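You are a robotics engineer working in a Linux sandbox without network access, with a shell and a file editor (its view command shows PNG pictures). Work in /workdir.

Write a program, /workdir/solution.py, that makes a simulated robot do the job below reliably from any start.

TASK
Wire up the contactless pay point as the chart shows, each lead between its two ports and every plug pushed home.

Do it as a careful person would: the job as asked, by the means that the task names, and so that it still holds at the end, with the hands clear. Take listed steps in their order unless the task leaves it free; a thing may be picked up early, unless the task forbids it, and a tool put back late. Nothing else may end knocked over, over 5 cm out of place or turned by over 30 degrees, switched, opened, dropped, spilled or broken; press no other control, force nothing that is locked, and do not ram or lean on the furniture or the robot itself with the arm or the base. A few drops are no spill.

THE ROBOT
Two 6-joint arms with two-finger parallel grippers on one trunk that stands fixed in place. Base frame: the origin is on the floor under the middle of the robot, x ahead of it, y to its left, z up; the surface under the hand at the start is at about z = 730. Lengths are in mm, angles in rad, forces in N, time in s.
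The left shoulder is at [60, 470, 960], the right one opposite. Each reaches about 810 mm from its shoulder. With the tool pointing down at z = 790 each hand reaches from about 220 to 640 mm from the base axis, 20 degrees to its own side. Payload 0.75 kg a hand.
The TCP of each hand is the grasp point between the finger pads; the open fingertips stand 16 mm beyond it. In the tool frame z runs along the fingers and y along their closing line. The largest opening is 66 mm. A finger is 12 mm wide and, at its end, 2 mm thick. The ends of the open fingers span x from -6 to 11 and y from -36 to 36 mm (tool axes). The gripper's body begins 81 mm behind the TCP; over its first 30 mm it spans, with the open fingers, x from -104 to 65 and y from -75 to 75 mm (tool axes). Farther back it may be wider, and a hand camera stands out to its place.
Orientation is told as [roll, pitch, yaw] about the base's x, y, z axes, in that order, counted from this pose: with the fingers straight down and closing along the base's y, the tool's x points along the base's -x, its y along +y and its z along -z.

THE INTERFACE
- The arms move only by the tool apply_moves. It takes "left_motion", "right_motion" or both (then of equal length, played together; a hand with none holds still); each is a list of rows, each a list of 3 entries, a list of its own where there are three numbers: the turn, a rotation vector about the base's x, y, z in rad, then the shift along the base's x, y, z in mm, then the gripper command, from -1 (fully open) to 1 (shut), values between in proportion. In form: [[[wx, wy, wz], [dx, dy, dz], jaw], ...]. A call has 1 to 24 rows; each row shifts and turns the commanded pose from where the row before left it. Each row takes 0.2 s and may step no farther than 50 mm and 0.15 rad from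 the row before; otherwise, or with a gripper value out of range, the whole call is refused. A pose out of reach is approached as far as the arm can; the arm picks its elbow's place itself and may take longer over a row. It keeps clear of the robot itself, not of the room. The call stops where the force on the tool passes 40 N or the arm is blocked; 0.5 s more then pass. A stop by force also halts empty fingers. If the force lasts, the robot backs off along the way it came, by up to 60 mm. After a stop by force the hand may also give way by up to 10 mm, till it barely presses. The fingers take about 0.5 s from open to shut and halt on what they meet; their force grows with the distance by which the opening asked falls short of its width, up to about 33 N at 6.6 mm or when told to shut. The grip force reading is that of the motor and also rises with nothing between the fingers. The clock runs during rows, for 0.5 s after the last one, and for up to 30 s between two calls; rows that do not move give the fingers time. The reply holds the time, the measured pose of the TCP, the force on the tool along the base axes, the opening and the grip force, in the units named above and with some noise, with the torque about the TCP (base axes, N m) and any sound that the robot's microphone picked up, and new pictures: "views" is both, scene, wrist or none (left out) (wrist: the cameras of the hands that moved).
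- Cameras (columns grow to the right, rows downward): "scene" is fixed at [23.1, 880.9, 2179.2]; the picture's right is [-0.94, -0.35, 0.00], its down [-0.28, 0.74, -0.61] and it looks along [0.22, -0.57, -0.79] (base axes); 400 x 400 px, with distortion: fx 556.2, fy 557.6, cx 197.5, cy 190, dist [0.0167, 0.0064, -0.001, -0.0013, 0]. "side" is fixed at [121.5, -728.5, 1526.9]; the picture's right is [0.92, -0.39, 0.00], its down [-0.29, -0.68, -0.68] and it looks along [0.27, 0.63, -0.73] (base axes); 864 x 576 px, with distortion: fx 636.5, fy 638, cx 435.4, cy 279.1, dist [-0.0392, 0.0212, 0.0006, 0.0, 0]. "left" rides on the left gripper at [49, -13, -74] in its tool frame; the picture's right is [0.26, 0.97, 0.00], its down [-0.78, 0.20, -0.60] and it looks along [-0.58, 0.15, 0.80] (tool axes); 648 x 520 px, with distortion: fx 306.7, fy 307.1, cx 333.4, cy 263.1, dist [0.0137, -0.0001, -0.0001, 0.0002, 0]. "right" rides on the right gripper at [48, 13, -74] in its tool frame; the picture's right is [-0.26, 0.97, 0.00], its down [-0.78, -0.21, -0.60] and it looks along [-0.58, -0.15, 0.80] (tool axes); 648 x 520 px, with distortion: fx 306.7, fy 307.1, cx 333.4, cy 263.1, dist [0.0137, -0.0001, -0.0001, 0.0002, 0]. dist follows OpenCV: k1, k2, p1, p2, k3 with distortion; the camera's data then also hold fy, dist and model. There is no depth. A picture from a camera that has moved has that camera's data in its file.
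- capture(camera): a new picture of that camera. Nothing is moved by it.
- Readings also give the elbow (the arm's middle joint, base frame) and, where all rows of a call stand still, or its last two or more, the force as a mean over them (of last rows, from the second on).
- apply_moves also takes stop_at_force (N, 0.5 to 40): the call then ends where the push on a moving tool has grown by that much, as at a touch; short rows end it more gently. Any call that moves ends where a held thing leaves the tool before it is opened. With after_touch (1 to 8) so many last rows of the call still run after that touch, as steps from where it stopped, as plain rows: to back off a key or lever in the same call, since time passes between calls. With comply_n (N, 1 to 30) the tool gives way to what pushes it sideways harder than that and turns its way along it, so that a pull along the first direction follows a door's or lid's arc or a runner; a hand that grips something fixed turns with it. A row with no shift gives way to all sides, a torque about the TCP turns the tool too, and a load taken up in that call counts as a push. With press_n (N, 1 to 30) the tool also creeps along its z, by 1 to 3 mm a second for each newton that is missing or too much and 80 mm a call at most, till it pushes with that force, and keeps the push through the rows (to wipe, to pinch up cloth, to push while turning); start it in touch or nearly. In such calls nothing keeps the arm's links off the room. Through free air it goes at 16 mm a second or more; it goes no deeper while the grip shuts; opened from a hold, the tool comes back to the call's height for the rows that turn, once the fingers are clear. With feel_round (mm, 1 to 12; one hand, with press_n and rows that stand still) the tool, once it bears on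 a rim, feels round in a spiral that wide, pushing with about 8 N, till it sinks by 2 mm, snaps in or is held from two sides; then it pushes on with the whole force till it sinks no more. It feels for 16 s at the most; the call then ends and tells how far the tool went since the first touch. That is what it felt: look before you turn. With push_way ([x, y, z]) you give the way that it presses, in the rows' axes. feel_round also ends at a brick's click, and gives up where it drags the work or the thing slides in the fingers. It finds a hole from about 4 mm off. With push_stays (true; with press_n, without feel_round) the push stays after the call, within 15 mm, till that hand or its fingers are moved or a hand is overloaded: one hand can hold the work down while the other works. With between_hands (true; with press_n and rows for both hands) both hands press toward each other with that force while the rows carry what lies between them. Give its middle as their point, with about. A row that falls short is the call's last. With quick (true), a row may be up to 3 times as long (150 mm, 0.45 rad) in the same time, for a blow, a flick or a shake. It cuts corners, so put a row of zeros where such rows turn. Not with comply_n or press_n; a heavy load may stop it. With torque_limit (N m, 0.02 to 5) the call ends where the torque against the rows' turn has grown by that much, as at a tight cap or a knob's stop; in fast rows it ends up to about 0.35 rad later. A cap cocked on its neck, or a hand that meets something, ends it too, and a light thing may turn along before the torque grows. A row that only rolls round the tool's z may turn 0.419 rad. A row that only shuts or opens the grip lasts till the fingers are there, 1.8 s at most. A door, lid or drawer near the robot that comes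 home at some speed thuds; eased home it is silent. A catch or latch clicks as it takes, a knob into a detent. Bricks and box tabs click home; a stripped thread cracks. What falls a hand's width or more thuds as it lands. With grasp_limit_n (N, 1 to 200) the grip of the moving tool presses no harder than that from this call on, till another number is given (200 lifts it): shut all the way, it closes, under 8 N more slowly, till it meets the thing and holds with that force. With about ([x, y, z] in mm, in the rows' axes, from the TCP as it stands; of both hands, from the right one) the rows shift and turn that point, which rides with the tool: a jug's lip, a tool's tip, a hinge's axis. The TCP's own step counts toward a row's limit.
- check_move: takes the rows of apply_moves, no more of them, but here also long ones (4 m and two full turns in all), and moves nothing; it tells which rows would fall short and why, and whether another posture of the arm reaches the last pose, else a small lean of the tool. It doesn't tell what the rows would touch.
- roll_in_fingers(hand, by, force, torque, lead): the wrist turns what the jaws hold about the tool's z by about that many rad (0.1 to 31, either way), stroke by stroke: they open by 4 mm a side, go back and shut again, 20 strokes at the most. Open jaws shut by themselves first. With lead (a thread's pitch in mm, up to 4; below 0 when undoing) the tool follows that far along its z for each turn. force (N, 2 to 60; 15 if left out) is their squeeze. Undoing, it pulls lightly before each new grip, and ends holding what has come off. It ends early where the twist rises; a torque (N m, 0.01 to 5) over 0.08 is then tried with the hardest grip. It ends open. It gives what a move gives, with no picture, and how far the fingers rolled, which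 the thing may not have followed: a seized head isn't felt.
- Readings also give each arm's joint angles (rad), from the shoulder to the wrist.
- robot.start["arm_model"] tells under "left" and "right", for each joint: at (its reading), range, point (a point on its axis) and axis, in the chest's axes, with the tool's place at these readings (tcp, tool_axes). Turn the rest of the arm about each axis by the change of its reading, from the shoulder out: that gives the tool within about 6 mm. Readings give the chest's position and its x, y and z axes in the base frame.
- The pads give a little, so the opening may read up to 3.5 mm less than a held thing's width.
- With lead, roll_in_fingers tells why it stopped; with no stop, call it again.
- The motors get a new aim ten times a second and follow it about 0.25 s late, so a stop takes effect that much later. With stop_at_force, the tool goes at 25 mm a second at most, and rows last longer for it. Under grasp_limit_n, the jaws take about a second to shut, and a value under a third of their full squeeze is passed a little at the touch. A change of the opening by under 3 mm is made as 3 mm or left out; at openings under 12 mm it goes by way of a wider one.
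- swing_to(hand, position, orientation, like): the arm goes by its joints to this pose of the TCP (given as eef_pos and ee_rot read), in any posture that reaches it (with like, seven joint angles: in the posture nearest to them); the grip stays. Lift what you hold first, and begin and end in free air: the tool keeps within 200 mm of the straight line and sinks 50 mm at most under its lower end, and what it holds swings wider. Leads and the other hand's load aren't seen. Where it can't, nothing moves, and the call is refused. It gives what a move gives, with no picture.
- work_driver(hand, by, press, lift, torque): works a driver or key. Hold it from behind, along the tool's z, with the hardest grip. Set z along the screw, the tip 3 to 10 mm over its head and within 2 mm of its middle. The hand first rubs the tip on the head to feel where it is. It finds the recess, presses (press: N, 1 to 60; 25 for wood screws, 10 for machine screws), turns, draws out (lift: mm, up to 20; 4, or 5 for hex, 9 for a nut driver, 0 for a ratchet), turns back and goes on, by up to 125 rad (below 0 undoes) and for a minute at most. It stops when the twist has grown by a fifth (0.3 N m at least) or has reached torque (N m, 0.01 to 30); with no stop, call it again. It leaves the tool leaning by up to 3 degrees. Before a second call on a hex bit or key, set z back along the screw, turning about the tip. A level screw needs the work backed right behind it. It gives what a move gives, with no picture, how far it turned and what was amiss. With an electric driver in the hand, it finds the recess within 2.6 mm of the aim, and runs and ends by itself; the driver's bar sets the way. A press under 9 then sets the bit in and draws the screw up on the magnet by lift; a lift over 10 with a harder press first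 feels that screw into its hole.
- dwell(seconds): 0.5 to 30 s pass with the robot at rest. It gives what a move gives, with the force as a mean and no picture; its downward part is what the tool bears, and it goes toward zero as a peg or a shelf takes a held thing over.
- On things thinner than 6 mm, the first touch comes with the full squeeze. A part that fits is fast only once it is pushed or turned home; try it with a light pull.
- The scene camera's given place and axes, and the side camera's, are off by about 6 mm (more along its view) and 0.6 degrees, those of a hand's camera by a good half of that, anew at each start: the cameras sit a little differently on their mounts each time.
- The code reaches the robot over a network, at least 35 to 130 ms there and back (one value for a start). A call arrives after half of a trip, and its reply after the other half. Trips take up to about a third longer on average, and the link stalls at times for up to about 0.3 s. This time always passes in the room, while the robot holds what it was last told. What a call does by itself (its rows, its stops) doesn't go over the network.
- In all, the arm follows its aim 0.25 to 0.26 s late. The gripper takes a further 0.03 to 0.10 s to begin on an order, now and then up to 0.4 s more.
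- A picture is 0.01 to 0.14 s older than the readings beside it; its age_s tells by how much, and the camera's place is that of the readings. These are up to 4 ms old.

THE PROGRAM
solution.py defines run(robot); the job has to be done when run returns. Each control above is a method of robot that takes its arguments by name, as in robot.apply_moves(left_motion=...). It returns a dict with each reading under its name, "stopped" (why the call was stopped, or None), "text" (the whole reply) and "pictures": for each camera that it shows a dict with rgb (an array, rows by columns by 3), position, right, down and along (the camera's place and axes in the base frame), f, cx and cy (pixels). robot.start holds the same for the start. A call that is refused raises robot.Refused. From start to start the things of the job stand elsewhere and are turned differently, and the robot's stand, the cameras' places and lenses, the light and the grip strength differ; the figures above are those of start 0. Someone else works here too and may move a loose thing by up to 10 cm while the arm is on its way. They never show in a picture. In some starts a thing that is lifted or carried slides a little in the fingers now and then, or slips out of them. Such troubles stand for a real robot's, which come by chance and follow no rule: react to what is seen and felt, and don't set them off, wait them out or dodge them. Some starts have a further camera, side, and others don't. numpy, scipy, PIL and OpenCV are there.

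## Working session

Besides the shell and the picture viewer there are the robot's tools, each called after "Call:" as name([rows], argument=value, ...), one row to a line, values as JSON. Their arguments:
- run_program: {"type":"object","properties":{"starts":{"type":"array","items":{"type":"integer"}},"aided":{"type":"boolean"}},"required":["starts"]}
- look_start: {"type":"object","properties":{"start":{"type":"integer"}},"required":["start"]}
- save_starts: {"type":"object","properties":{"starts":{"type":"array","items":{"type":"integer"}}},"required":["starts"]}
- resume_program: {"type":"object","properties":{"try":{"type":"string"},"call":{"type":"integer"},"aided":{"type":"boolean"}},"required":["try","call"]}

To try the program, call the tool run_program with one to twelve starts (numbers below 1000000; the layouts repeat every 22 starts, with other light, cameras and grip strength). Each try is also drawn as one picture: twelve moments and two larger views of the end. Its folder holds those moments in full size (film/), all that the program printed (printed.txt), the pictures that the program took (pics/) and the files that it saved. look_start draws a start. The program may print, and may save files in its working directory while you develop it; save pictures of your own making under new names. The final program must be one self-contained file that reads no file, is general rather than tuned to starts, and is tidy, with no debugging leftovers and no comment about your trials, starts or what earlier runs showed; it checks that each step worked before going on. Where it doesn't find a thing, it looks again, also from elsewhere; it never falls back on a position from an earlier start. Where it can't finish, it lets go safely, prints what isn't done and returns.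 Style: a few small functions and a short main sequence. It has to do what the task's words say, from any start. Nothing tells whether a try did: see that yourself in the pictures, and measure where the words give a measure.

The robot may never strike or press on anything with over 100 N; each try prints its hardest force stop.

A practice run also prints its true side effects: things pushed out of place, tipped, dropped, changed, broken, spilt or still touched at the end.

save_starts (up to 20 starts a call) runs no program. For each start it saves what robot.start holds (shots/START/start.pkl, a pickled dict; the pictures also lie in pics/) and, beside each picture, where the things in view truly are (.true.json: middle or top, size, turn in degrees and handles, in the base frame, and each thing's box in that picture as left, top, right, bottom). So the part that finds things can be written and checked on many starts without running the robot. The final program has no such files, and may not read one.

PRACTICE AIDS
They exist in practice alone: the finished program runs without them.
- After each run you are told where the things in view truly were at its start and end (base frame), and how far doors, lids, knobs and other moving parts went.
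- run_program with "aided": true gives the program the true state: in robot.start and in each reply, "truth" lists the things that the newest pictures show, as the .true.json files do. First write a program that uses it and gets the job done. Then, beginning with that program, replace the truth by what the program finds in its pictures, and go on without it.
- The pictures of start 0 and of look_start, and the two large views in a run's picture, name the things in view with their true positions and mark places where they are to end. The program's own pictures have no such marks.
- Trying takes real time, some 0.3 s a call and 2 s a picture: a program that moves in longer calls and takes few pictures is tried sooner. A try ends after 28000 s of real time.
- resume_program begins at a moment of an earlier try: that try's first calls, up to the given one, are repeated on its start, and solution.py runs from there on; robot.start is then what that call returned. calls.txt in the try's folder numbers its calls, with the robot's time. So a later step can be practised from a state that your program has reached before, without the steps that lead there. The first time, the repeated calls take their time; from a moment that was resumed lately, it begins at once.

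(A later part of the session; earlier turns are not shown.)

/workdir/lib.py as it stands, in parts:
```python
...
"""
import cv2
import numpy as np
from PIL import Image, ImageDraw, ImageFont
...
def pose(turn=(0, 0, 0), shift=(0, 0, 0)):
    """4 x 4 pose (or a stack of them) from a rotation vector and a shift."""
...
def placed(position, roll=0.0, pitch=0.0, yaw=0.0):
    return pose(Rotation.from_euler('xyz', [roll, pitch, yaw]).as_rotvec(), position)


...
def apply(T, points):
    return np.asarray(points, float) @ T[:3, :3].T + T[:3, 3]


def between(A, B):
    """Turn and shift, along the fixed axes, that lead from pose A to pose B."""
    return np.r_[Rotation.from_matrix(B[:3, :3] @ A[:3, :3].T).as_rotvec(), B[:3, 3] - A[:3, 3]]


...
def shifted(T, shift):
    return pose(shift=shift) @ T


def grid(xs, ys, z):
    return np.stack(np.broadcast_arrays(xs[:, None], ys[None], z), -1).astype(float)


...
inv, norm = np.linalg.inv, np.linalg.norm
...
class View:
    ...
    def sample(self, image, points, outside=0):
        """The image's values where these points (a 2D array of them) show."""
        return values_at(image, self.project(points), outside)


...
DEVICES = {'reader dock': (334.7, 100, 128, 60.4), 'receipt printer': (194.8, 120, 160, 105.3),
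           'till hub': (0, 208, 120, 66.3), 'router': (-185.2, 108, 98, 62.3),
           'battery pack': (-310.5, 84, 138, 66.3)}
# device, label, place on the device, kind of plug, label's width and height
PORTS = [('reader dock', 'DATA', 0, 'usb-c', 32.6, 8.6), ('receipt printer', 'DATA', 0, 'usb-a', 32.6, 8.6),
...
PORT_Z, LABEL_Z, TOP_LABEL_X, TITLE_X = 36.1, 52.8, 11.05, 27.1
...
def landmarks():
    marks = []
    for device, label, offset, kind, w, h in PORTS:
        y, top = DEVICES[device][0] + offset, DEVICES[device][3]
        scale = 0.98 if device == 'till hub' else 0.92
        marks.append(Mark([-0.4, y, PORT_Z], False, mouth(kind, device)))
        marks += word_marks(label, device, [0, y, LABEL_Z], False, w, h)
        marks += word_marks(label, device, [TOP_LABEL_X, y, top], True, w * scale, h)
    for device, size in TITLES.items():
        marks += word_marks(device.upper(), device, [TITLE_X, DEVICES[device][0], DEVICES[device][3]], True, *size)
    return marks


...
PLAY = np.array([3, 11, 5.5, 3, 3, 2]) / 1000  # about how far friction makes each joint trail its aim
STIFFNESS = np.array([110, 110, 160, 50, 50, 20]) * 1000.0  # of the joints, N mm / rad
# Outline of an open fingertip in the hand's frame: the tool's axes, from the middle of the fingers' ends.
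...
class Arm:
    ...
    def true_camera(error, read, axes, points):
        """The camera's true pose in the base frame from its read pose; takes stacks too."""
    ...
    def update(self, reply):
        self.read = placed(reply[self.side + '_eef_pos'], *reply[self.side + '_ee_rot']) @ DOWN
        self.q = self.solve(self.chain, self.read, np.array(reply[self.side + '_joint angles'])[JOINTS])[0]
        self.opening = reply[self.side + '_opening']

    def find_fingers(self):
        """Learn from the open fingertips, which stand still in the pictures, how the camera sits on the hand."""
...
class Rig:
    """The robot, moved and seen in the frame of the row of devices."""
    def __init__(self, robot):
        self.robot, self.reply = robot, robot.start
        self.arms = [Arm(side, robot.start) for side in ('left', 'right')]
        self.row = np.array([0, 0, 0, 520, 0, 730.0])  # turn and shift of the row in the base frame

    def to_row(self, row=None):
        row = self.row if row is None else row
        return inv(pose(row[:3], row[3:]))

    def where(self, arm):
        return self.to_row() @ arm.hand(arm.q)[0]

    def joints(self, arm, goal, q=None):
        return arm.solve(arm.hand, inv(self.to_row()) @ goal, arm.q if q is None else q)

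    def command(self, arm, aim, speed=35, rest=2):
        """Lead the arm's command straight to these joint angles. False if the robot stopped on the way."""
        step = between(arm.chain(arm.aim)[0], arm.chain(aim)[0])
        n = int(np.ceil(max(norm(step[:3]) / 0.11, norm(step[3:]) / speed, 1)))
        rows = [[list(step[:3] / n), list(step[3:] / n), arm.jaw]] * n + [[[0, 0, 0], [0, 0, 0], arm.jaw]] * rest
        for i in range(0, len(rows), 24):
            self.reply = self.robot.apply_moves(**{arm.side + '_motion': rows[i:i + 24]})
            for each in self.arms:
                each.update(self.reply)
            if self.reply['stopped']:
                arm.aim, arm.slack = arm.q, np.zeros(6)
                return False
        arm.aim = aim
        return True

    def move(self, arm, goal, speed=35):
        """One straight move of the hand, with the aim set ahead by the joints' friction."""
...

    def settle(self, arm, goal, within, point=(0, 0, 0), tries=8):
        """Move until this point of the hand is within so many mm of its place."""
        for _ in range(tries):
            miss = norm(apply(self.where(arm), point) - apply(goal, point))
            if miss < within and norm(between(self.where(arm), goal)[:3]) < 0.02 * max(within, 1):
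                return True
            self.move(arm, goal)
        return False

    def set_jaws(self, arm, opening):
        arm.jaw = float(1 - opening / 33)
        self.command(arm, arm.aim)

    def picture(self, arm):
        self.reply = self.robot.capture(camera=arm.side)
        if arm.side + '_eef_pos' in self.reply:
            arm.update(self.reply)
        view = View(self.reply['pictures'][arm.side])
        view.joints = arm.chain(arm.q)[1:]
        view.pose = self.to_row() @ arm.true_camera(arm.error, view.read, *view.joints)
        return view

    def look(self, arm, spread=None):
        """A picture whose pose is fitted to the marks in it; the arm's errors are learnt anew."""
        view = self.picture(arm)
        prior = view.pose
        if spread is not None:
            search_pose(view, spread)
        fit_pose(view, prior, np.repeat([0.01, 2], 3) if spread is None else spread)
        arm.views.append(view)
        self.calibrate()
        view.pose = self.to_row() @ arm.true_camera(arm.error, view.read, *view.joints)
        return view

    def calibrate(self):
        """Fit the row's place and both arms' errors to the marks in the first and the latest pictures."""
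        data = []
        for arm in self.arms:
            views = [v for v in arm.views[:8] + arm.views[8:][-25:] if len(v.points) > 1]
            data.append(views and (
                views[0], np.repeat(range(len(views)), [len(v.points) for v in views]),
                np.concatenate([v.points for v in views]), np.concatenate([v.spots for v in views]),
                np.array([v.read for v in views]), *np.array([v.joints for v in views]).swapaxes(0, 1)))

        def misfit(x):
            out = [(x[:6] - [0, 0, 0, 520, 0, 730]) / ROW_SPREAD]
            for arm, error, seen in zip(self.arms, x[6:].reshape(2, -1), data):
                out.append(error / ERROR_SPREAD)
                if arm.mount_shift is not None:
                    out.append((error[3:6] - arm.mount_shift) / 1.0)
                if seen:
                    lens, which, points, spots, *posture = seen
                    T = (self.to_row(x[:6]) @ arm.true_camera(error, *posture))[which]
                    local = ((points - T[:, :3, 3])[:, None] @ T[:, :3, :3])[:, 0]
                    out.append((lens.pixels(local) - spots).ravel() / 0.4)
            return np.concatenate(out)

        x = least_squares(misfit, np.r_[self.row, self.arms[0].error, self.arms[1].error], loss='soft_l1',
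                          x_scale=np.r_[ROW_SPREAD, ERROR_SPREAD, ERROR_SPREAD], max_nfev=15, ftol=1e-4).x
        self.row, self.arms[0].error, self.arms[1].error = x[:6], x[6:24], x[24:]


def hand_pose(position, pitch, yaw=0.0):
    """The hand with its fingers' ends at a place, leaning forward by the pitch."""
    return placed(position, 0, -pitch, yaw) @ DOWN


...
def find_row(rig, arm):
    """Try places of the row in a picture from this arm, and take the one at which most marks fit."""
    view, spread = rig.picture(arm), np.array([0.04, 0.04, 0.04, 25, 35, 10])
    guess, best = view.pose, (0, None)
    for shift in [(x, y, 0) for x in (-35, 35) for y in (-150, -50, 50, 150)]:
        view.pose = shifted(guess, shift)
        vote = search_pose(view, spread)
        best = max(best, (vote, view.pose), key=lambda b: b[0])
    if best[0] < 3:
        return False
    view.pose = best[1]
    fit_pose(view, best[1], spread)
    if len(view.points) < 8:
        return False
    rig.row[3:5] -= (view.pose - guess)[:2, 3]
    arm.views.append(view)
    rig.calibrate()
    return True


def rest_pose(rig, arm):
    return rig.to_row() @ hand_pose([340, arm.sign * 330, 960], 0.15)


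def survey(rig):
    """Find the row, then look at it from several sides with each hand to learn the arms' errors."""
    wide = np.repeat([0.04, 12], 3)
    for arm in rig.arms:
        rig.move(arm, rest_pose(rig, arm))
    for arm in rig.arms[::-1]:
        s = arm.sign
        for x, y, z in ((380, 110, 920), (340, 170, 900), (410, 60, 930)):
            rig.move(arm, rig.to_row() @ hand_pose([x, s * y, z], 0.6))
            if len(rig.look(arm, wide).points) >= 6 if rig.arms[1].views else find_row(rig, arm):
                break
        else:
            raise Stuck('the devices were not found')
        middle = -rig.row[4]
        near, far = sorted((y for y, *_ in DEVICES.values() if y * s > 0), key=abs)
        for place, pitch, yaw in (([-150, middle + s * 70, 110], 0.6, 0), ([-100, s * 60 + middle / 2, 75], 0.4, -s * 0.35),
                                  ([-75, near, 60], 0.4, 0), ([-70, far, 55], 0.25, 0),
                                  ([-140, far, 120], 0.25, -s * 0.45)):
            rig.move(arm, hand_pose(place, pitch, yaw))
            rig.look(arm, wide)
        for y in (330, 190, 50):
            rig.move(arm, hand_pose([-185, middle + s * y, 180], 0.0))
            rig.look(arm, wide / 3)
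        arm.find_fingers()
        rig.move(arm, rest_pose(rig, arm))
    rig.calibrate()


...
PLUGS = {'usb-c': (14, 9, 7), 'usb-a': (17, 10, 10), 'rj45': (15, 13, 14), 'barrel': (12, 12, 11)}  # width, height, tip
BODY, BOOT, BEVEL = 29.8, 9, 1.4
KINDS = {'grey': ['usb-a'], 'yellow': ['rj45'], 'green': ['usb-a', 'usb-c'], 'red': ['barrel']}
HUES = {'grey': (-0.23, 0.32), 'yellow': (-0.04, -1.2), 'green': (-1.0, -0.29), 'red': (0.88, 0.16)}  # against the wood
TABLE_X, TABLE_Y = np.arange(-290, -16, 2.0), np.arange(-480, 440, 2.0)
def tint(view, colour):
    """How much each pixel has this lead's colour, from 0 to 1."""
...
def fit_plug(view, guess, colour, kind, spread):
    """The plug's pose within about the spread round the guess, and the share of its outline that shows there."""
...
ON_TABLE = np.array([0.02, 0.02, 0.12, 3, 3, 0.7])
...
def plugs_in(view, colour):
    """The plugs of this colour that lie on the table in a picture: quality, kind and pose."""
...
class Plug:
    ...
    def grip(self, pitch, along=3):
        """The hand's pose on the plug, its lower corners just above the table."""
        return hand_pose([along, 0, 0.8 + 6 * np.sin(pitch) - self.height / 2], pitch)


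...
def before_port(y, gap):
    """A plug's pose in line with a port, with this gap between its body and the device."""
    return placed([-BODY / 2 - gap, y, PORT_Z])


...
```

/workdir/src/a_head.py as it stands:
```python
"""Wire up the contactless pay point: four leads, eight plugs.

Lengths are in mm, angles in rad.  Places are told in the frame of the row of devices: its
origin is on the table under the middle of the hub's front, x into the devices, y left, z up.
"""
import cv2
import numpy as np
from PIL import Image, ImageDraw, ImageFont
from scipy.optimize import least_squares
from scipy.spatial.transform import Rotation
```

```bash
cd /workdir && git init -q 2>/dev/null; printf 'runs\nshots\ntmp\npics\nstart0\n__pycache__\n' > .gitignore; git add -A >/dev/null 2>&1; git -c user.name=a -c user.email=a@b commit -qm ctx2 2>&1 | tail -1
python - <<'E'
import re
def sub(f,a,b):
    s=open(f).read();assert a in s,(f,a);open(f,'w').write(s.replace(a,b))
sub('src/a_head.py','import cv2\n','from collections import namedtuple\n\nimport cv2\n')
f='src/c_marks.py'
s=open(f).read()
a=s.index('# device, label, place');b=s.index('TITLES')
s=s[:a]+'''Port = namedtuple('Port', 'device label y kind colour label_size')
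PORTS = [  # with the lead that the chart gives to each
    Port('receipt printer', 'DATA', 194.8, 'usb-a', 'grey', (32.6, 8.6)),
    Port('till hub', 'PRINTER', 25, 'usb-a', 'grey', (39.8, 6.4)),
    Port('router', 'LAN', -185.2, 'rj45', 'yellow', (24.8, 8.6)),
    Port('till hub', 'NETWORK', -25, 'rj45', 'yellow', (39.8, 5.5)),
    Port('reader dock', 'DATA', 334.7, 'usb-c', 'green', (32.6, 8.6)),
    Port('till hub', 'READER', 75, 'usb-a', 'green', (39.8, 6.6)),
    Port('battery pack', 'OUT', -310.5, 'barrel', 'red', (25.8, 8.8)),
    Port('till hub', 'POWER', -75, 'barrel', 'red', (39.8, 7.4))]
'''+s[b:]
s=s.replace('''    for device, label, offset, kind, w, h in PORTS:
        y, top = DEVICES[device][0] + offset, DEVICES[device][3]
''','''    for device, label, y, kind, _, (w, h) in PORTS:
        top = DEVICES[device][3]
''')
open(f,'w').write(s)
f='src/d_arm.py'
sub(f,'[110, 110, 160, 50, 50, 20]','[70, 270, 295, 58, 110, 15]')
sub(f,'''        self.opening = reply[self.side + '_opening']
''','''        self.opening = reply[self.side + '_opening']
        self.force = np.array(reply.get(self.side + '_mean force', reply[self.side + '_ft_force']))
''')
sub(f,'''        self.robot, self.reply = robot, robot.start
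''','''        self.robot, self.reply, self.snaps, self.overviews = robot, robot.start, 0, []
''')
sub(f,'''            for each in self.arms:
                each.update(self.reply)
''','''            self.snaps += any(line.startswith('heard') and 'snap' in line for line in self.reply['text'].splitlines())
            for each in self.arms:
                each.update(self.reply)
''')
sub(f,'''    def settle(self, arm, goal, within, point=(0, 0, 0), tries=8):
        """Move until this point of the hand is within so many mm of its place."""
        for _ in range(tries):
            miss = norm(apply(self.where(arm), point) - apply(goal, point))
            if miss < within and norm(between(self.where(arm), goal)[:3]) < 0.02 * max(within, 1):
                return True
            self.move(arm, goal)
        return False
''','''    def settle(self, arm, goal, within):
        """Move until the hand is within so many mm of its place, or rests on something."""
        for _ in range(7):
            miss = between(self.where(arm), goal)
            if norm(miss * [50, 50, 50, 1, 1, 1]) < within or not self.move(arm, goal) or norm(arm.force) > 15:
                break

    def press(self, arm, lag, point, force):
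        """Push toward the devices at this point of the hand: each joint's aim leads by its lag and its give."""
        T, axes, points = arm.hand(arm.q)
        torque = np.cross(axes, apply(T, point) - points) @ self.to_row()[0, :3] * force
        return self.command(arm, arm.q + lag + torque / STIFFNESS)
''')
sub(f,'''        view.pose = self.to_row() @ arm.true_camera(arm.error, view.read, *view.joints)
        return view

    def look(''','''        view.pose = self.to_row() @ arm.true_camera(arm.error, view.read, *view.joints)
        return view

    def look(''')
sub(f,'''        self.row, self.arms[0].error, self.arms[1].error = x[:6], x[6:24], x[24:]
''','''        self.row, self.arms[0].error, self.arms[1].error = x[:6], x[6:24], x[24:]
        for arm in self.arms:
            for view in arm.views[-25:]:
                view.pose = self.to_row() @ arm.true_camera(arm.error, view.read, *view.joints)
''')
sub(f,'''        self.calibrate()
        view.pose = self.to_row() @ arm.true_camera(arm.error, view.read, *view.joints)
        return view
''','''        self.calibrate()
        return view
''')
f='src/e_survey.py'
sub(f,'''    rig.row[3:5] -= (view.pose - guess)[:2, 3]''','''    rig.row[3:5] -= (view.pose - guess)[:2, 3]''')
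sub(f,'''def rest_pose(rig, arm):
    return rig.to_row() @ hand_pose([340, arm.sign * 330, 960], 0.15)
''','''def rest(rig, arm):
    rig.move(arm, rig.to_row() @ hand_pose([340, arm.sign * 330, 960], 0.15))


def overlook(rig, arm, aside, x=-185):
    """A picture of the table from above, so far to the arm's side of the robot."""
    rig.move(arm, hand_pose([x, arm.sign * aside - rig.row[4], 180], 0))
    rig.overviews.append(rig.look(arm, np.repeat([0.013, 4], 3)))
    return rig.overviews[-1]
''')
sub(f,'''    for arm in rig.arms:
        rig.move(arm, rest_pose(rig, arm))
''','''    for arm in rig.arms:
        rest(rig, arm)
''')
sub(f,'''        for y in (330, 190, 50):
            rig.move(arm, hand_pose([-185, middle + s * y, 180], 0.0))
            rig.look(arm, wide / 3)
        arm.find_fingers()
        rig.move(arm, rest_pose(rig, arm))
''','''        for n, aside in enumerate((330, 190, 50, 120, 260)):
            overlook(rig, arm, aside)
            if n >= 2 and arm.find_fingers():
                break
        rest(rig, arm)
''')
E
cat > src/g_handle.py <<'E'
# ---------------------------------------------------------------- taking plugs and putting them down

PITCHES = [0.33, 0.4, 0.26, 0.47, 0.54, 0.2, 0.6, 0.66, 0.13]  # of the hand, best first
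CARRY_Z, CARRY_X = 58, -85
STEADY = np.array([0.015, 0.02, 0.015, 0.8, 1.0, 0.6])  # a plug's place in the fingers just after the grip
SLID = np.array([0.015, 0.15, 0.02, 4, 0.7, 4])


class Plug:
    def __init__(self, colour, kind, place):
        self.colour, self.kind, self.place = colour, kind, place
        self.held = None  # its pose in the hand

    width, height, tip = (property(lambda self, i=i: PLUGS[self.kind][i]) for i in range(3))

    def grip(self, pitch):
        """The hand's pose on the plug, its lower corners just above the table."""
        return hand_pose([4, 0, 0.8 + 6 * np.sin(pitch) - self.height / 2], pitch)

    def nose(self):
        return apply(self.held, [BODY / 2 + self.tip, 0, 0])


def flat(place):
    return placed(place[:3, 3], yaw=np.arctan2(place[1, 0], place[0, 0]))


def aloft(place):
    return placed([min(place[0, 3], CARRY_X), place[1, 3], CARRY_Z], yaw=np.arctan2(place[1, 0], place[0, 0]))


def before_port(port, gap):
    """A plug's pose in line with a port, with this gap between its body and the device."""
    return placed([-BODY / 2 - gap, port.y, PORT_Z])


def loose_plugs(views, colour, least=0.5):
    """The plugs of a lead that lie on the table in these pictures."""
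    kept = []
    for quality, kind, place in sorted((f for view in views for f in plugs_in(view, colour)), key=lambda f: -f[0]):
        if quality > least and all(norm((place - plug.place)[:2, 3]) > 25 for plug in kept):
            kept.append(Plug(colour, kind, place))
    return kept[:2]


def in_reach(rig, arm, plug, pitch, places):
    """Can the hand hold the plug at all these places, clear of the joints' limits and with a bent wrist?"""
    for place in places:
        q, short = rig.joints(arm, flat(place) @ plug.grip(pitch), arm.at)
        if short > 0.5 or min((q - arm.limits[0]).min(), (arm.limits[1] - q).min()) < 0.045 or q[4] < 0.28:
            return False
    return True


def ways(rig, plug, places):
    """The arms and pitches with which the plug can be held at all these places."""
    arms = sorted(rig.arms, key=lambda arm: -arm.sign * (places[0][1, 3] + rig.row[4]))
    return ((arm, pitch) for pitch in PITCHES for arm in arms if in_reach(rig, arm, plug, pitch, places))


def hover(rig, arm, plug, pitch):
    """A picture of the plug from above and behind."""
    rig.set_jaws(arm, 66)
    rig.move(arm, shifted(flat(plug.place) @ pose(shift=[-35, 0, 0]) @ plug.grip(pitch), [0, 0, 65]))
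    rig.overviews.append(rig.look(arm))
    return rig.overviews[-1]


def grasp(rig, arm, plug, pitch, higher):
    """Close the fingers on the plug. Gives how far above its proper place the grip is, or None if it missed."""
    rig.set_jaws(arm, plug.width + 15)
    rig.settle(arm, shifted(flat(plug.place) @ plug.grip(pitch), [0, 0, 22]), 2.5)
    view = rig.look(arm)
    plug.place, quality = fit_plug(view, plug.place, plug.colour, plug.kind, ON_TABLE * [1, 1, 0.4, 1, 1, 1])
    keep(view, 'near', place=plug.place, kind=plug.kind, colour=plug.colour, q=quality)
    if quality < 0.3:
        return None
    grip = flat(plug.place) @ plug.grip(pitch)
    rig.move(arm, shifted(grip, [0, 0, higher + 6]), speed=10)
    rig.settle(arm, shifted(grip, [0, 0, higher]), 1.4)
    dbg('down', between(grip, rig.where(arm)) * DEG, arm.force)
    rig.set_jaws(arm, 0)
    plug.kind = min(KINDS[plug.colour], key=lambda kind: abs(PLUGS[kind][0] - 1.1 - arm.opening))
    along, _, up = (plug.grip(pitch) @ inv(rig.where(arm)) @ plug.place)[:3, 3]
    plug.held = inv(plug.grip(pitch)) @ pose(shift=[along, 0, up])
    dbg('grip', plug.colour, plug.kind, quality, along, up, arm.opening, plug.width)
    tell(rig, arm, plug, 'gripped', True)
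    return -up if holds(arm, plug) else None


def holds(arm, plug):
    return -2.6 < arm.opening - plug.width < 0.2


def carry(rig, arm, plug, place):
    """Move the held plug to a pose. False if it has left the fingers."""
    rig.move(arm, place @ inv(plug.held))
    return holds(arm, plug)


def watch(rig, arm, plug, spread):
    """Look at the held plug, and follow it if it has slid in the fingers. False if it doesn't show."""
    view = rig.look(arm)
    hand = view.pose @ arm.to_hand
    same, slid = (fit_plug(view, hand @ plug.held, plug.colour, plug.kind, s) for s in (spread, SLID))
    dbg('watch', same[1], slid[1], between(hand @ plug.held, same[0]) * DEG, between(hand @ plug.held, slid[0]) * DEG, len(view.points))
    keep(view, 'watch', place=hand @ plug.held, kind=plug.kind, colour=plug.colour, q=max(same[1], slid[1]))
    place, quality = slid if slid[1] > 1.5 * same[1] + 0.1 else same
    plug.held = inv(hand) @ place
    tell(rig, arm, plug, 'watched')
    return quality > 0.2


def let_go(rig, arm, plug):
    """Open the fingers a little and draw them up and back."""
    rig.set_jaws(arm, plug.width + 12)
    rig.move(arm, shifted(rig.where(arm), [-12, 0, 50]), speed=15)
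    rig.set_jaws(arm, 66)


def clear_spots(rig, plug, y):
    """Places on the table for the plug, those first that are free of leads and near this y."""
    table, covered = grid(TABLE_X, TABLE_Y, 3), np.full((len(TABLE_X), len(TABLE_Y)), 0.3, np.float32)
    for view in rig.overviews[-12:]:
        leads = np.max([tint(view, colour) * (0.3 if colour == plug.colour else 1) for colour in HUES], axis=0)
        covered = np.where(view.sample(view.gray, table) > 55, view.sample(leads, table), covered)
    cost = cv2.GaussianBlur(cv2.blur(covered, (19, 27)), (0, 0), 3) + abs(TABLE_Y - y) / 3000
    cost = np.where((abs(TABLE_X + 125) < 50)[:, None], cost + abs(TABLE_X + 110)[:, None] / 6000, 9)[::4, ::4]
    for i, j in zip(*np.unravel_index(np.argsort(cost, axis=None)[:400], cost.shape)):
        yield placed([TABLE_X[4 * i], TABLE_Y[4 * j], plug.height / 2])


def put_down(rig, arm, plug, pitch, port):
    """Lay the held plug on a clear spot from which an arm can take it to its port."""
    home = before_port(port, -5)
    y = plug.place[1, 3] if in_reach(rig, arm, plug, pitch, [home]) else -rig.row[4]
    onward = list(ways(rig, plug, [home]))[:3]
    plug.place = next((spot for spot in clear_spots(rig, plug, y) if in_reach(rig, arm, plug, pitch, [spot])
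                       and any(in_reach(rig, a, plug, p, [spot]) for a, p in onward)), flat(plug.place))
    dbg('put down', plug.place[:3, 3])
    if carry(rig, arm, plug, aloft(rig.where(arm) @ plug.held)) and carry(rig, arm, plug, aloft(plug.place)):
        low = plug.place @ inv(plug.held)
        low[2, 3] = max(low[2, 3], (plug.place @ plug.grip(pitch))[2, 3])
        rig.move(arm, shifted(low, [0, 0, 10]), speed=15)
        rig.settle(arm, shifted(low, [0, 0, 1.5]), 2.5)
    let_go(rig, arm, plug)


E
cat > src/h_insert.py <<'E'
# ---------------------------------------------------------------- plugging in

OFFSETS = [(0, 0), (0, -1.8), (0, 1.8), (1.8, 0), (-1.8, 0), (0, -3.5), (0, 3.5)]  # sideways and up, tried in turn


def push_in(rig, arm, plug, port, offset):
    """Lead the tip into the port and press ever harder while it goes on. Tells how that ended."""
    def depth():
        return apply(rig.where(arm), plug.nose())[0]

    snaps = rig.snaps
    for gap in (15, 11, 8, 5, 2, -4):
        lag, slack = arm.aim - arm.q, arm.slack
        if not carry(rig, arm, plug, shifted(before_port(port, plug.tip + gap), [0, *offset])):
            return 'lost'
        note(rig, arm, plug, port, gap)
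    depths, outcome = [depth()], 'jammed'
    for force in range(4, 40, 4):
        if rig.snaps > snaps or norm(arm.force) > 34 or not rig.press(arm, lag, plug.nose(), force):
            break
        note(rig, arm, plug, port, f'F{force}')
        depths.append(depth())
        if force >= 12 and depths[-1] < 4.5 and depths[-1] - depths[-3] < 0.5:
            outcome = 'missed'
            break
        if depths[-1] > plug.tip + 4:
            break
    rig.press(arm, lag - slack, plug.nose(), 0)
    arm.slack = np.zeros(6)
    note(rig, arm, plug, port, 'relax')
    return 'home' if rig.snaps > snaps else outcome


def plug_in(rig, arm, plug, port):
    """Carry the lifted plug to its port and push it home. False if it has to be taken anew."""
    if not all(carry(rig, arm, plug, place) for place in (aloft(before_port(port, 0)), before_port(port, plug.tip + 40))):
        return False
    watch(rig, arm, plug, STEADY / 10)
    for offset in OFFSETS:
        if not carry(rig, arm, plug, before_port(port, plug.tip + 19)) or not watch(rig, arm, plug, STEADY / 10):
            return False
        outcome = push_in(rig, arm, plug, port, offset)
        dbg('OUTCOME', port.colour, port.device, offset, outcome)
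        if outcome in ('home', 'lost'):
            return outcome == 'home'
        tell(rig, arm, plug, 'stuck', True)
        rig.move(arm, shifted(rig.where(arm), [-plug.tip - 8, 0, 0]), speed=5)
    return False


def seated(rig, port):
    """Look whether a plug of the right colour sits in the port with no gap."""
    plug = Plug(port.colour, port.kind, before_port(port, 0))
    arm, pitch = next(ways(rig, plug, [plug.place]))
    rig.move(arm, hand_pose([-65, port.y, 75], pitch))
    view = rig.look(arm)
    place, quality = fit_plug(view, plug.place, plug.colour, plug.kind, np.array([0.02, 0.02, 0.02, 3, 0.5, 0.4]))
    keep(view, 'seated', place=place, kind=plug.kind, colour=plug.colour, q=quality)
    dbg('seated', port.colour, port.device, quality, between(plug.place, place) * DEG)
    return quality > 0.3 and (plug.place - place)[0, 3] < 2.5


# ---------------------------------------------------------------- the job

def search(rig, colour, y, tries):
    """Look over the table for a lead's loose plugs, nearest to this y first."""
    stations = sorted(((arm, aside) for arm in rig.arms for aside in (50, 190, 330)),
                      key=lambda s: abs(s[0].sign * s[1] - rig.row[4] - y))
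    for arm, aside in stations:
        make_way(rig, arm)
        if plugs := loose_plugs([overlook(rig, arm, aside, -185 + 35 * (tries % 2))], colour, 0.5 - 0.02 * tries):
            return plugs
    return []


def make_way(rig, arm):
    for other in rig.arms:
        if other is not arm and rig.where(other)[2, 3] < 200:
            rest(rig, other)


def port_for(plug, plugs, free):
    """The free port of the plug's kind; of two, the one on the plug's side of its lead."""
    fitting = [port for port in free if port.kind == plug.kind] or free
    middle = np.mean([p.place[1, 3] for p in plugs] if len(plugs) > 1 else [port.y for port in fitting])
    return max(fitting, key=lambda port: port.y * (plug.place[1, 3] - middle))


def wire(rig, free):
    """Plug a lead's loose ends into its free ports, the outer end first."""
    colour, y, higher = free[0].colour, free[0].y, 0
    plugs = loose_plugs(rig.overviews[:10], colour)
    for tries in range(12):
        plugs = plugs or search(rig, colour, y, tries)
        if not plugs:
            continue
        plug = max(plugs, key=lambda p: p.place[1, 3] * np.sign(free[0].y))
        port, y = port_for(plug, plugs, free), plug.place[1, 3]
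        way = next(ways(rig, plug, [before_port(port, -5), plug.place]), None)
        dbg('=====', colour, tries, [p.place[:2, 3].round().tolist() for p in plugs], port.device, way and (way[0].side, way[1]))
        arm, pitch = way or next(ways(rig, plug, [plug.place]), (None, None))
        if arm is None:
            plugs.remove(plug)
            continue
        make_way(rig, arm)
        if way is None:
            overlook(rig, arm, 50)
        view = hover(rig, arm, plug, pitch)
        seen = loose_plugs([view], colour, 0.5 - 0.02 * tries)
        same = [p for p in seen if norm(between(p.place, plug.place) * [50, 50, 50, 1, 1, 1]) < 20]
        keep(view, 'hover', place=(same or [plug])[0].place, kind=plug.kind, colour=colour, q=len(same))
        if not same:
            dbg('moved', [p.place[:2, 3].round().tolist() for p in seen])
            plugs = seen
            continue
        plug.kind, plug.place = same[0].kind, same[0].place
        above = grasp(rig, arm, plug, pitch, higher)
        higher = 3.5 if above is None and not higher else 0
        if above is not None and carry(rig, arm, plug, aloft(plug.place)):
            port = port_for(plug, plugs, free)
            fit = watch(rig, arm, plug, STEADY) and above < 2 and in_reach(rig, arm, plug, pitch, [before_port(port, -5)])
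            if fit and plug_in(rig, arm, plug, port):
                let_go(rig, arm, plug)
                plugs.remove(plug)
                if seated(rig, port):
                    free.remove(port)
                if not free:
                    return
                continue
            if holds(arm, plug):
                put_down(rig, arm, plug, pitch, port)
                continue
            dbg('LOST')
            y, plugs = rig.where(arm)[1, 3], []
        let_go(rig, arm, plug)


def run(robot):
    rig = Rig(robot)
    try:
        survey(rig)
        dbg('row', rig.row)
        for colour in HUES:
            free = [port for port in PORTS if port.colour == colour]
            wire(rig, free)
            for port in free:
                print(f'not done: the {colour} lead is not in {port.device} {port.label}')
    except Stuck as trouble:
        print('not done:', trouble)
    for arm in rig.arms:
        rest(rig, arm)
    finale(rig)
E
cat > dev.py <<'E'


import pickle as _pk, time as _time, traceback as _tb
DEG=np.array([57.3,57.3,57.3,1,1,1])
_LOG=open('dev.txt','w',buffering=1) if __name__!='lib' else None
def _f(x):
    if isinstance(x,np.ndarray): return '['+' '.join(f'{v:.1f}' for v in x.ravel())+']'
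    if isinstance(x,(float,np.floating)): return f'{x:.2f}'
    return x
def dbg(*a):
    if _LOG: print(*map(_f,a),file=_LOG)
_n=[0]
def keep(view,tag,**kw):
    if not _LOG: return
    _n[0]+=1;dbg(f'  <v{_n[0]:03d} {tag}>') if tag!='watch' and 0 else 0
    _pk.dump((dict(view.__dict__,gray=None,tints=None),kw),open(f'v{_n[0]:03d}_{tag}.pkl','wb'))
def tell(rig,arm,plug,tag,snap=False):
    if snap:
        v=rig.picture(arm);keep(v,tag,place=v.pose@arm.to_hand@plug.held,kind=plug.kind,colour=plug.colour,q=0)
    T=inv(rig.to_row())@rig.where(arm)@plug.held;c=apply(T,[(plug.tip-9)/2,0,0])
    ts=[t for t in rig.reply.get('truth',[]) if t['name']==plug.colour+' plug']
    if ts:
        t=min(ts,key=lambda t:norm(t['centre']-c))
        dbg(f'  v{_n[0]:03d}',tag,'truth-est',t['centre']-c,'tilt',t['tilt'],'est pitch',float(-np.degrees(np.arcsin(T[2,0]))),'op',arm.opening)
    else: dbg(f'  v{_n[0]:03d}',tag)
def note(rig,arm,plug,port,tag):
    T=rig.where(arm)
    dbg('   ',tag,apply(T,plug.nose())-[0,port.y,PORT_Z],between(np.eye(4),T@plug.held)[:3]*57.3,arm.force,[l for l in rig.reply['text'].split('\n') if l.startswith('heard')] or '',(rig.reply['stopped'] or '')[:70])
def finale(rig):
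    dbg('END',rig.reply['clock'],_time.process_time())
E
cat > build.sh <<'E'
#!/bin/bash
# dev build: src + hooks; final build: hooks stripped
cd /workdir
cat src/*.py dev.py > lib.py
if [ "$1" = final ]; then cat src/*.py | grep -vE '^\s*(dbg|keep|tell|note|finale)\(' > solution.py; else cp lib.py solution.py; fi
python -c "import ast;ast.parse(open('solution.py').read());import lib" && wc -l solution.py
E
chmod +x build.sh; ./build.sh
```

```text
bash: line 141: git: command not found
1044 solution.py
```

Call:
run_program(starts=[7,3], aided=true)

```text
start 7: the program ran to its end; ended at 762 s after 584 calls; force stops 0; side effects: none; picture: runs/011_start7/film.png
truly, at the start (base frame, mm): green lead middle [299.0, 365.0, 732.0]; green plug middle [416.0, 420.0, 734.0], turned -92.0 degrees; green plug middle [413.0, 304.0, 735.0], turned -92.0 degrees; grey lead middle [295.0, -19.0, 732.0]; grey plug middle [375.0, 87.0, 735.0], turned -62.0 degrees; grey plug middle [424.0, -18.0, 735.0], turned -67.0 degrees; yellow lead middle [294.0, -33.0, 734.0]; yellow plug middle [403.0, 40.0, 736.0], turned -81.0 degrees; yellow plug middle [421.0, -75.0, 736.0], turned -83.0 degrees; red lead middle [304.0, -317.0, 733.0]; red plug middle [371.0, -205.0, 736.0], turned -57.0 degrees; red plug middle [434.0, -302.0, 736.0], turned -57.0 degrees; wiring chart middle [742.0, 40.0, 903.0], turned -92.0 degrees
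truly, at the end (base frame, mm): green lead middle [373.0, 250.0, 746.0]; green plug middle [473.0, 380.0, 766.0], turned -89.0 degrees; green plug middle [473.0, 120.0, 765.0], turned -90.0 degrees; grey lead middle [377.0, 132.0, 756.0]; grey plug middle [474.0, 239.0, 766.0], turned -87.0 degrees; grey plug middle [474.0, 71.0, 765.0], turned -91.0 degrees; yellow lead middle [362.0, -62.0, 746.0]; yellow plug middle [476.0, 20.0, 766.0], turned -90.0 degrees; yellow plug middle [477.0, -140.0, 766.0], turned -90.0 degrees; red lead middle [369.0, -148.0, 748.0]; red plug middle [474.0, -30.0, 766.0], turned -90.0 degrees; red plug middle [474.0, -265.0, 765.0], turned -90.0 degrees; column middle [355.0, -435.0, 743.0], turned -90.0 degrees; bell foot middle [440.0, -475.0, 738.0], turned -90.0 degrees; sea disc middle [350.0, -515.0, 736.0], turned -90.0 degrees; boat hull middle [260.0, -572.0, 743.0], turned -90.0 degrees

start 3: the program ran to its end; ended at 668 s after 535 calls; force stops 4, the hardest at 60 N; side effects: none; picture: runs/011_start3/film.png
truly, at the start (base frame, mm): green lead middle [365.0, 186.0, 732.0]; green plug middle [462.0, 271.0, 734.0], turned -75.0 degrees; green plug middle [492.0, 159.0, 735.0], turned -75.0 degrees; grey lead middle [325.0, 25.0, 732.0]; grey plug middle [455.0, 44.0, 735.0], turned -108.0 degrees; grey plug middle [418.0, -66.0, 735.0], turned -108.0 degrees; yellow lead middle [318.0, -204.0, 733.0]; yellow plug middle [442.0, -158.0, 736.0], turned -96.0 degrees; yellow plug middle [430.0, -273.0, 736.0], turned -96.0 degrees; red lead middle [289.0, -384.0, 733.0]; red plug middle [405.0, -325.0, 736.0], turned -89.0 degrees; red plug middle [406.0, -441.0, 736.0], turned -89.0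 degrees; column middle [405.0, -585.0, 743.0], turned -90.0 degrees; bell foot middle [490.0, -625.0, 738.0], turned -90.0 degrees; sea disc middle [400.0, -665.0, 736.0], turned -90.0 degrees
truly, at the end (base frame, mm): green lead middle [385.0, 148.0, 740.0]; green plug middle [523.0, 229.0, 765.0], turned -88.0 degrees; green plug middle [460.0, 24.0, 736.0], turned -109.0 degrees; grey lead middle [416.0, -4.0, 745.0]; grey plug middle [523.0, 91.0, 766.0], turned -91.0 degrees; grey plug middle [524.0, -80.0, 765.0], turned -90.0 degrees; yellow lead middle [411.0, -209.0, 745.0]; yellow plug middle [526.0, -129.0, 766.0], turned -92.0 degrees; yellow plug middle [526.0, -290.0, 766.0], turned -91.0 degrees; red lead middle [418.0, -295.0, 749.0]; red plug middle [525.0, -180.0, 766.0], turned -91.0 degrees; red plug middle [523.0, -414.0, 766.0], turned -92.0 degrees; column middle [405.0, -585.0, 743.0], turned -90.0 degrees; bell foot middle [490.0, -625.0, 738.0], turned -90.0 degrees; sea disc middle [400.0, -665.0, 736.0], turned -90.0 degrees
not done: the green lead is not in till hub READER
```

```bash
cd /workdir && mkdir -p bak && cp -r src bak/011 && cat runs/011_start7/dev.txt | cut -c1-150 | head -150
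```

```text
row [0.0 0.0 0.0 491.9 47.4 728.3]
===== grey 0 [[-66.0, -63.0], [-114.0, 43.0]] receipt printer ('left', 0.33)
down [-0.2 -0.1 0.4 0.4 -0.5 0.1] [-1.1 2.0 -1.8]
grip grey usb-a 0.92 -0.08 -0.46 15.80 17
  v003 gripped truth-est [-1.8 -2.8 0.4] tilt 90 est pitch -0.12 op 15.80
watch 0.66 0.67 [-0.5 0.5 0.5 -0.3 -0.3 0.1] [-0.7 1.6 0.9 -0.6 -0.6 0.6] 1
  v004 watched truth-est [-1.6 -2.8 0.5] tilt 90 est pitch 1.00 op 15.80
watch 0.60 0.62 [-0.0 -0.0 -0.0 0.0 0.0 0.0] [0.0 0.4 0.3 -0.5 -0.0 0.6] 2
  v005 watched truth-est [-1.4 -2.0 0.6] tilt 91 est pitch -0.14 op 15.80
watch 0.54 0.58 [0.0 0.0 -0.0 -0.0 0.0 -0.0] [0.3 1.0 -0.0 -0.5 -0.1 0.4] 2
  v006 watched truth-est [-1.8 -2.3 0.5] tilt 91 est pitch -0.08 op 15.80
    15 [-14.8 -0.0 -0.5] [0.1 0.2 -0.2] [-6.1 4.2 1.9]  
    11 [-9.5 2.9 -0.5] [-0.0 0.1 0.6] [-6.0 4.0 2.3]  
    8 [-7.4 0.7 -1.1] [0.1 0.3 0.2] [-6.3 4.1 2.3]  
    5 [-4.1 -1.6 1.0] [-0.1 -0.1 -0.2] [-5.4 3.2 2.7]  
    2 [-0.8 -0.3 -0.8] [-0.1 0.0 0.2] [-6.3 3.8 2.0]  
    -4 [1.0 -0.9 -0.9] [0.2 0.4 0.2] [-13.3 6.7 7.0]  
    F4 [1.2 -0.7 -0.8] [0.2 0.4 0.3] [-10.0 3.7 5.0]  
    F8 [3.0 0.1 -0.7] [0.3 0.2 0.3] [-9.3 1.7 -0.8]  
    F12 [4.5 0.3 -0.8] [0.2 0.0 0.3] [-15.0 2.9 -0.9]  
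    F16 [7.7 0.1 -0.2] [-0.2 -0.6 0.2] [-15.4 1.1 -2.4]  
    F20 [9.3 -0.0 -0.3] [-0.1 -0.9 0.1] [-20.1 1.0 -0.9] ['heard: snap'] 
    relax [9.1 -0.0 -0.3] [-0.1 -1.0 0.1] [-6.5 3.0 3.6]  
OUTCOME grey receipt printer (0, 0) home
seated grey receipt printer 0.98 [-0.7 -0.7 -0.2 -1.6 0.3 0.3]
===== grey 1 [[-66.0, -63.0]] till hub None
moved [[-64.0, -59.0]]
===== grey 2 [[-64.0, -59.0]] till hub ('left', 0.33)
down [-0.0 -0.1 -0.0 -0.1 -0.8 -1.1] [-4.4 6.5 3.8]
grip grey usb-a 0.96 0.04 1.13 15.80 17
  v011 gripped truth-est [-2.5 -3.0 -0.1] tilt 90 est pitch -0.16 op 15.80
watch 0.55 0.64 [-0.0 0.1 -0.3 0.1 0.0 0.1] [5.9 15.6 0.3 -0.5 0.4 -2.4] 6
  v012 watched truth-est [-2.1 -2.1 -0.3] tilt 89 est pitch 0.71 op 15.80
watch 0.53 0.50 [0.0 -0.0 0.0 -0.0 -0.1 -0.0] [-0.1 1.9 -0.1 -0.6 -0.0 -1.0] 3
  v013 watched truth-est [-2.1 -3.3 -0.6] tilt 91 est pitch -0.54 op 15.80
watch 0.58 0.46 [-0.0 0.0 0.0 -0.0 -0.1 -0.0] [-0.1 1.8 -0.3 -1.4 -0.2 -0.1] 3
  v014 watched truth-est [-1.6 -2.8 -0.4] tilt 90 est pitch -0.06 op 15.80
    15 [-16.1 -1.6 0.0] [-0.1 -0.1 -0.5] [-7.0 7.9 1.9]  
    11 [-10.6 0.6 -0.9] [-0.1 0.1 -0.0] [-7.3 8.5 2.0]  
    8 [-7.5 0.7 0.8] [0.2 0.2 0.4] [-7.4 8.1 2.0]  
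    5 [-4.1 -0.8 1.0] [-0.1 -0.0 -0.1] [-6.9 7.5 2.8]  
    2 [-1.0 -0.7 -0.1] [-0.1 -0.1 -0.1] [-6.9 7.8 2.6]  
    -4 [-0.1 -3.3 -1.1] [-0.2 0.4 -0.1] [-10.4 10.4 3.5]  
    F4 [-0.1 -3.3 -1.1] [-0.1 0.5 -0.1] [-12.4 9.5 2.3]  
    F8 [0.0 -3.6 -1.3] [-0.3 0.5 -0.0] [-12.8 5.0 3.6]  
    F12 [0.1 -3.7 -1.3] [-0.3 0.5 -0.1] [-21.8 10.4 3.3]  
    relax [-0.1 -5.0 -0.5] [-0.4 0.6 -0.0] [-7.8 7.8 0.8]  
OUTCOME grey till hub (0, 0) missed
  v015 stuck truth-est [-2.3 -3.1 0.4] tilt 89 est pitch 0.65 op 15.80
watch 0.58 0.51 [-0.0 0.0 0.0 -0.0 -0.0 -0.0] [-0.1 2.3 0.6 -1.3 -0.1 -0.2] 3
  v016 watched truth-est [-2.0 -2.8 0.1] tilt 90 est pitch -0.01 op 15.80
    15 [-16.7 0.1 0.2] [-0.2 -0.1 0.2] [-1.9 2.4 0.7]  
    11 [-9.9 1.4 -0.3] [0.2 -0.1 -0.4] [-7.4 8.2 1.7]  
    8 [-7.5 1.1 -1.5] [0.1 0.1 -0.0] [-6.9 8.4 1.8]  
    5 [-5.0 0.7 -1.8] [0.1 0.1 0.1] [-7.4 8.5 1.9]  
    2 [-2.0 0.5 -2.3] [0.1 0.1 -0.0] [-7.7 8.3 2.1]  
    -4 [-0.3 -1.3 -2.9] [0.2 0.3 -0.1] [-9.7 9.4 2.4]  
    F4 [-0.3 -1.4 -3.0] [0.2 0.3 -0.1] [-8.8 4.6 2.0]  
    F8 [-0.1 -1.5 -3.2] [0.1 0.4 0.0] [-8.8 0.8 3.1]  
    F12 [-0.0 -1.5 -3.2] [0.1 0.4 -0.1] [-13.0 0.5 2.9]  
    relax [-0.4 -1.8 -3.3] [0.0 0.2 -0.0] [4.4 -5.3 -1.1]  
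OUTCOME grey till hub (0, -1.8) missed
  v017 stuck truth-est [-2.0 -2.2 -0.6] tilt 90 est pitch 0.23 op 15.80
watch 0.65 0.59 [-0.0 -0.0 0.0 -0.0 -0.0 -0.0] [-0.1 1.2 0.1 -0.4 -0.1 0.1] 3
  v018 watched truth-est [-2.3 -3.1 0.2] tilt 90 est pitch -0.23 op 15.80
    15 [-15.9 1.4 3.2] [-0.1 -0.1 -0.1] [-5.6 6.5 0.6]  
    11 [-10.8 -0.3 3.4] [0.2 -0.0 0.1] [-7.0 8.3 1.9]  
    8 [-7.4 -1.3 3.5] [-0.1 -0.4 0.1] [-6.8 7.5 2.9]  
    5 [-3.9 -0.1 2.1] [-0.1 -0.1 0.1] [-5.4 6.0 1.6]  
    2 [-1.5 0.5 2.6] [-0.2 -0.1 0.1] [-7.2 8.4 1.8]  
    -4 [0.4 -1.6 1.1] [0.3 0.7 -0.0] [-11.2 10.7 4.2]  
    F4 [0.5 -1.6 1.1] [0.4 0.9 -0.2] [-12.5 9.7 4.0]  
    F8 [2.4 -0.6 1.2] [0.6 1.0 -0.4] [-15.5 8.9 1.8]  
    F12 [3.5 -0.5 1.3] [0.9 1.0 -0.7] [-18.6 8.6 1.2]  
    F16 [3.9 -0.4 1.2] [1.0 1.0 -1.0] [-19.7 4.7 1.0]  
    F20 [6.2 -0.2 1.0] [1.1 0.9 -1.6] [-25.1 7.9 -0.6]  
    relax [8.5 -0.4 1.3] [1.4 1.6 -1.6] [-9.3 10.8 -6.9]  
OUTCOME grey till hub (0, 1.8) home
seated grey till hub 0.75 [-0.4 0.8 -1.5 -0.0 0.6 0.1]
===== yellow 0 [[-72.0, -121.0], [-90.0, -6.0]] router ('right', 0.33)
down [0.2 -0.2 -0.1 1.0 0.3 1.3] [-2.0 -3.8 13.3]
grip yellow rj45 0.71 -1.30 -1.10 14.00 15
  v022 gripped truth-est [-4.0 -3.1 3.1] tilt 90 est pitch -0.02 op 14.00
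watch 0.66 0.72 [0.2 0.1 1.0 0.1 -0.8 0.3] [0.7 4.9 -0.1 -3.1 0.7 3.8] 0
  v023 watched truth-est [-3.8 -2.4 2.4] tilt 89 est pitch 1.33 op 14.00
watch 0.66 0.64 [0.0 -0.0 0.0 -0.0 -0.0 -0.0] [0.2 0.4 -0.2 -0.8 0.3 0.7] 5
  v024 watched truth-est [-4.7 -1.7 2.7] tilt 90 est pitch -0.38 op 14.00
watch 0.50 0.60 [0.0 0.0 0.0 -0.0 0.0 -0.0] [0.2 1.0 0.3 -1.1 0.4 0.9] 5
  v025 watched truth-est [-4.5 -2.2 2.1] tilt 90 est pitch -0.15 op 14.00
    15 [-14.2 2.7 1.4] [0.2 -0.2 0.4] [-6.2 -6.1 1.8]  
    11 [-11.5 0.6 -1.4] [-0.0 0.1 -0.0] [-6.4 -5.8 1.6]  
    8 [-8.0 -0.2 -1.5] [-0.0 0.1 -0.0] [-6.8 -6.3 1.6]  
    5 [-5.7 -0.2 -2.2] [-0.0 0.1 -0.0] [-6.4 -6.2 1.9]  
    2 [-2.3 -0.1 -1.6] [-0.1 0.5 0.0] [-6.2 -5.8 1.7]  
    -4 [4.1 -0.4 -0.7] [-0.1 0.4 0.1] [-7.7 -6.9 2.3]  
    F4 [4.7 -0.6 -1.0] [-0.2 0.5 0.2] [-9.0 -5.0 0.1]  
    F8 [6.5 -0.3 -0.6] [-0.1 0.3 0.5] [-10.4 -2.6 -0.5]  
    F12 [9.4 -0.3 -0.9] [0.2 0.1 0.4] [-12.5 -1.5 -1.7]  
    F16 [11.7 -0.2 -0.9] [0.3 -0.2 0.3] [-17.7 -2.3 -1.3]  
    F20 [14.5 -0.3 -1.0] [0.7 -0.4 0.3] [-21.3 -3.0 -1.6] ['heard: snap'] 
    relax [14.5 -0.6 -0.8] [0.7 -0.2 0.2] [-4.9 -3.8 2.8]  
OUTCOME yellow router (0, 0) home
seated yellow router 0.87 [0.1 0.4 -0.0 -0.1 -0.4 0.0]
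===== yellow 1 [[-90.0, -6.0]] till hub ('left', 0.33)
moved []
===== yellow 5 [[-47.0, 33.0]] till hub ('left', 0.33)
down [0.2 -0.3 -0.2 0.6 0.1 0.1] [-0.3 -0.1 3.4]
grip yellow rj45 0.36 -0.40 -0.05 13.70 15
  v030 gripped truth-est [-2.3 -2.9 2.8] tilt 86 est pitch -0.40 op 13.70
watch 0.46 0.50 [-0.2 0.4 -0.9 0.1 0.4 0.2] [-0.3 7.5 -1.0 2.8 0.3 -0.5] 2
  v031 watched truth-est [-2.3 -3.1 2.1] tilt 85 est pitch 0.66 op 13.70
watch 0.43 0.40 [0.0 0.0 -0.0 0.0 0.0 0.0] [-0.2 6.8 0.3 1.5 -0.3 0.2] 4
  v032 watched truth-est [-2.2 -3.0 1.8] tilt 86 est pitch 0.10 op 13.70
watch 0.40 0.40 [-0.0 0.0 -0.0 -0.0 0.0 -0.0] [0.0 2.7 -0.1 -0.4 -0.3 0.7] 4
  v033 watched truth-est [-2.6 -3.3 2.5] tilt 86 est pitch -0.29 op 13.70
    15 [-15.9 -0.9 -0.3] [-0.1 0.5 -0.3] [-10.0 14.4 2.3]  
    11 [-12.6 -0.9 -0.2] [0.0 0.1 0.1] [-8.8 12.9 2.4]  
    8 [-9.0 -0.4 -0.8] [0.5 0.1 0.1] [-11.0 14.1 2.8]  
    5 [-4.2 -1.2 1.3] [-0.2 -0.0 -0.0] [-10.8 13.6 3.2]  
    2 [-3.5 -1.4 -2.5] [0.0 0.1 -0.3] [-11.1 14.3 2.5]  
    -4 [0.1 -0.7 -3.2] [0.5 0.5 -0.2] [-13.6 15.5 3.2]  
    F4 [0.2 -0.9 -3.3] [0.6 0.5 -0.4] [-16.3 14.9 2.9]  
    F8 [0.4 -0.9 -3.4] [0.7 0.5 -0.7] [-19.3 14.2 3.2]  
    F12 [0.5 -1.0 -3.6] [1.0 0.7 -0.8] [-22.4 11.0 4.6]  
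    relax [0.3 -1.4 -3.8] [0.9 0.6 -0.8] [-7.1 8.1 0.4]  
OUTCOME yellow till hub (0, 0) missed
  v034 stuck truth-est [-1.8 -2.6 1.9] tilt 85 est pitch 0.67 op 13.70
watch 0.36 0.47 [-0.0 0.0 -0.0 -0.0 -0.0 -0.0] [-0.1 4.0 -0.8 -0.9 -0.7 1.2] 4
  v035 watched truth-est [-2.1 -2.6 2.3] tilt 86 est pitch -0.30 op 13.70
    15 [-15.8 0.9 0.3] [-0.1 -0.2 0.2] [-6.3 8.1 1.7]  
    11 [-11.3 -0.1 -1.0] [-0.1 -0.2 -0.0] [-7.8 10.9 2.0]  
    8 [-7.6 0.1 -2.0] [-0.1 0.5 -0.1] [-8.7 11.4 2.3]  
    5 [-6.6 -0.4 -2.1] [-0.1 0.3 -0.1] [-8.7 12.0 2.0]  
    2 [-1.2 1.2 -2.6] [0.5 -0.0 0.1] [-10.0 12.8 2.6]  
    -4 [0.1 -0.8 -5.1] [0.5 0.2 0.0] [-12.9 14.4 3.2]  
    F4 [0.2 -0.8 -5.2] [0.5 0.2 -0.1] [-11.7 8.3 2.5]  
    F8 [0.3 -0.9 -5.2] [0.5 0.2 -0.2] [-16.3 9.6 3.4]  
    F12 [0.4 -0.9 -5.2] [0.5 0.2 -0.2] [-20.4 9.7 3.7]  
    relax [0.3 -1.1 -4.2] [0.5 0.1 0.3] [-8.9 10.6 1.5]  
OUTCOME yellow till hub (0, -1.8) missed
  v036 stuck truth-est [-2.7 -3.6 1.6] tilt 86 est pitch 0.13 op 13.70
watch 0.35 0.45 [-0.0 0.0 -0.0 -0.0 -0.0 -0.0] [0.1 4.3 -0.7 -1.7 -0.9 1.9] 4
  v037 watched truth-est [-2.2 -3.0 1.6] tilt 86 est pitch -0.23 op 13.70
    15 [-16.7 1.2 2.7] [0.3 0.0 -0.1] [-7.2 10.1 1.6]  
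    11 [-11.1 1.3 1.1] [0.1 0.1 0.1] [-6.3 8.4 2.4]  
    8 [-7.2 0.1 2.0] [-0.1 -0.0 0.3] [-8.3 11.2 2.2]  
    5 [-4.6 0.6 0.7] [0.0 0.3 -0.3] [-8.5 11.3 1.6]  
    2 [-3.4 0.2 0.9] [0.1 0.2 0.3] [-9.8 12.7 2.2]  
    -4 [1.7 0.6 -0.3] [0.4 0.2 0.3] [-11.6 13.4 2.4]  
    F4 [3.3 0.5 -0.1] [0.6 0.2 0.3] [-13.7 12.7 2.2]  
```

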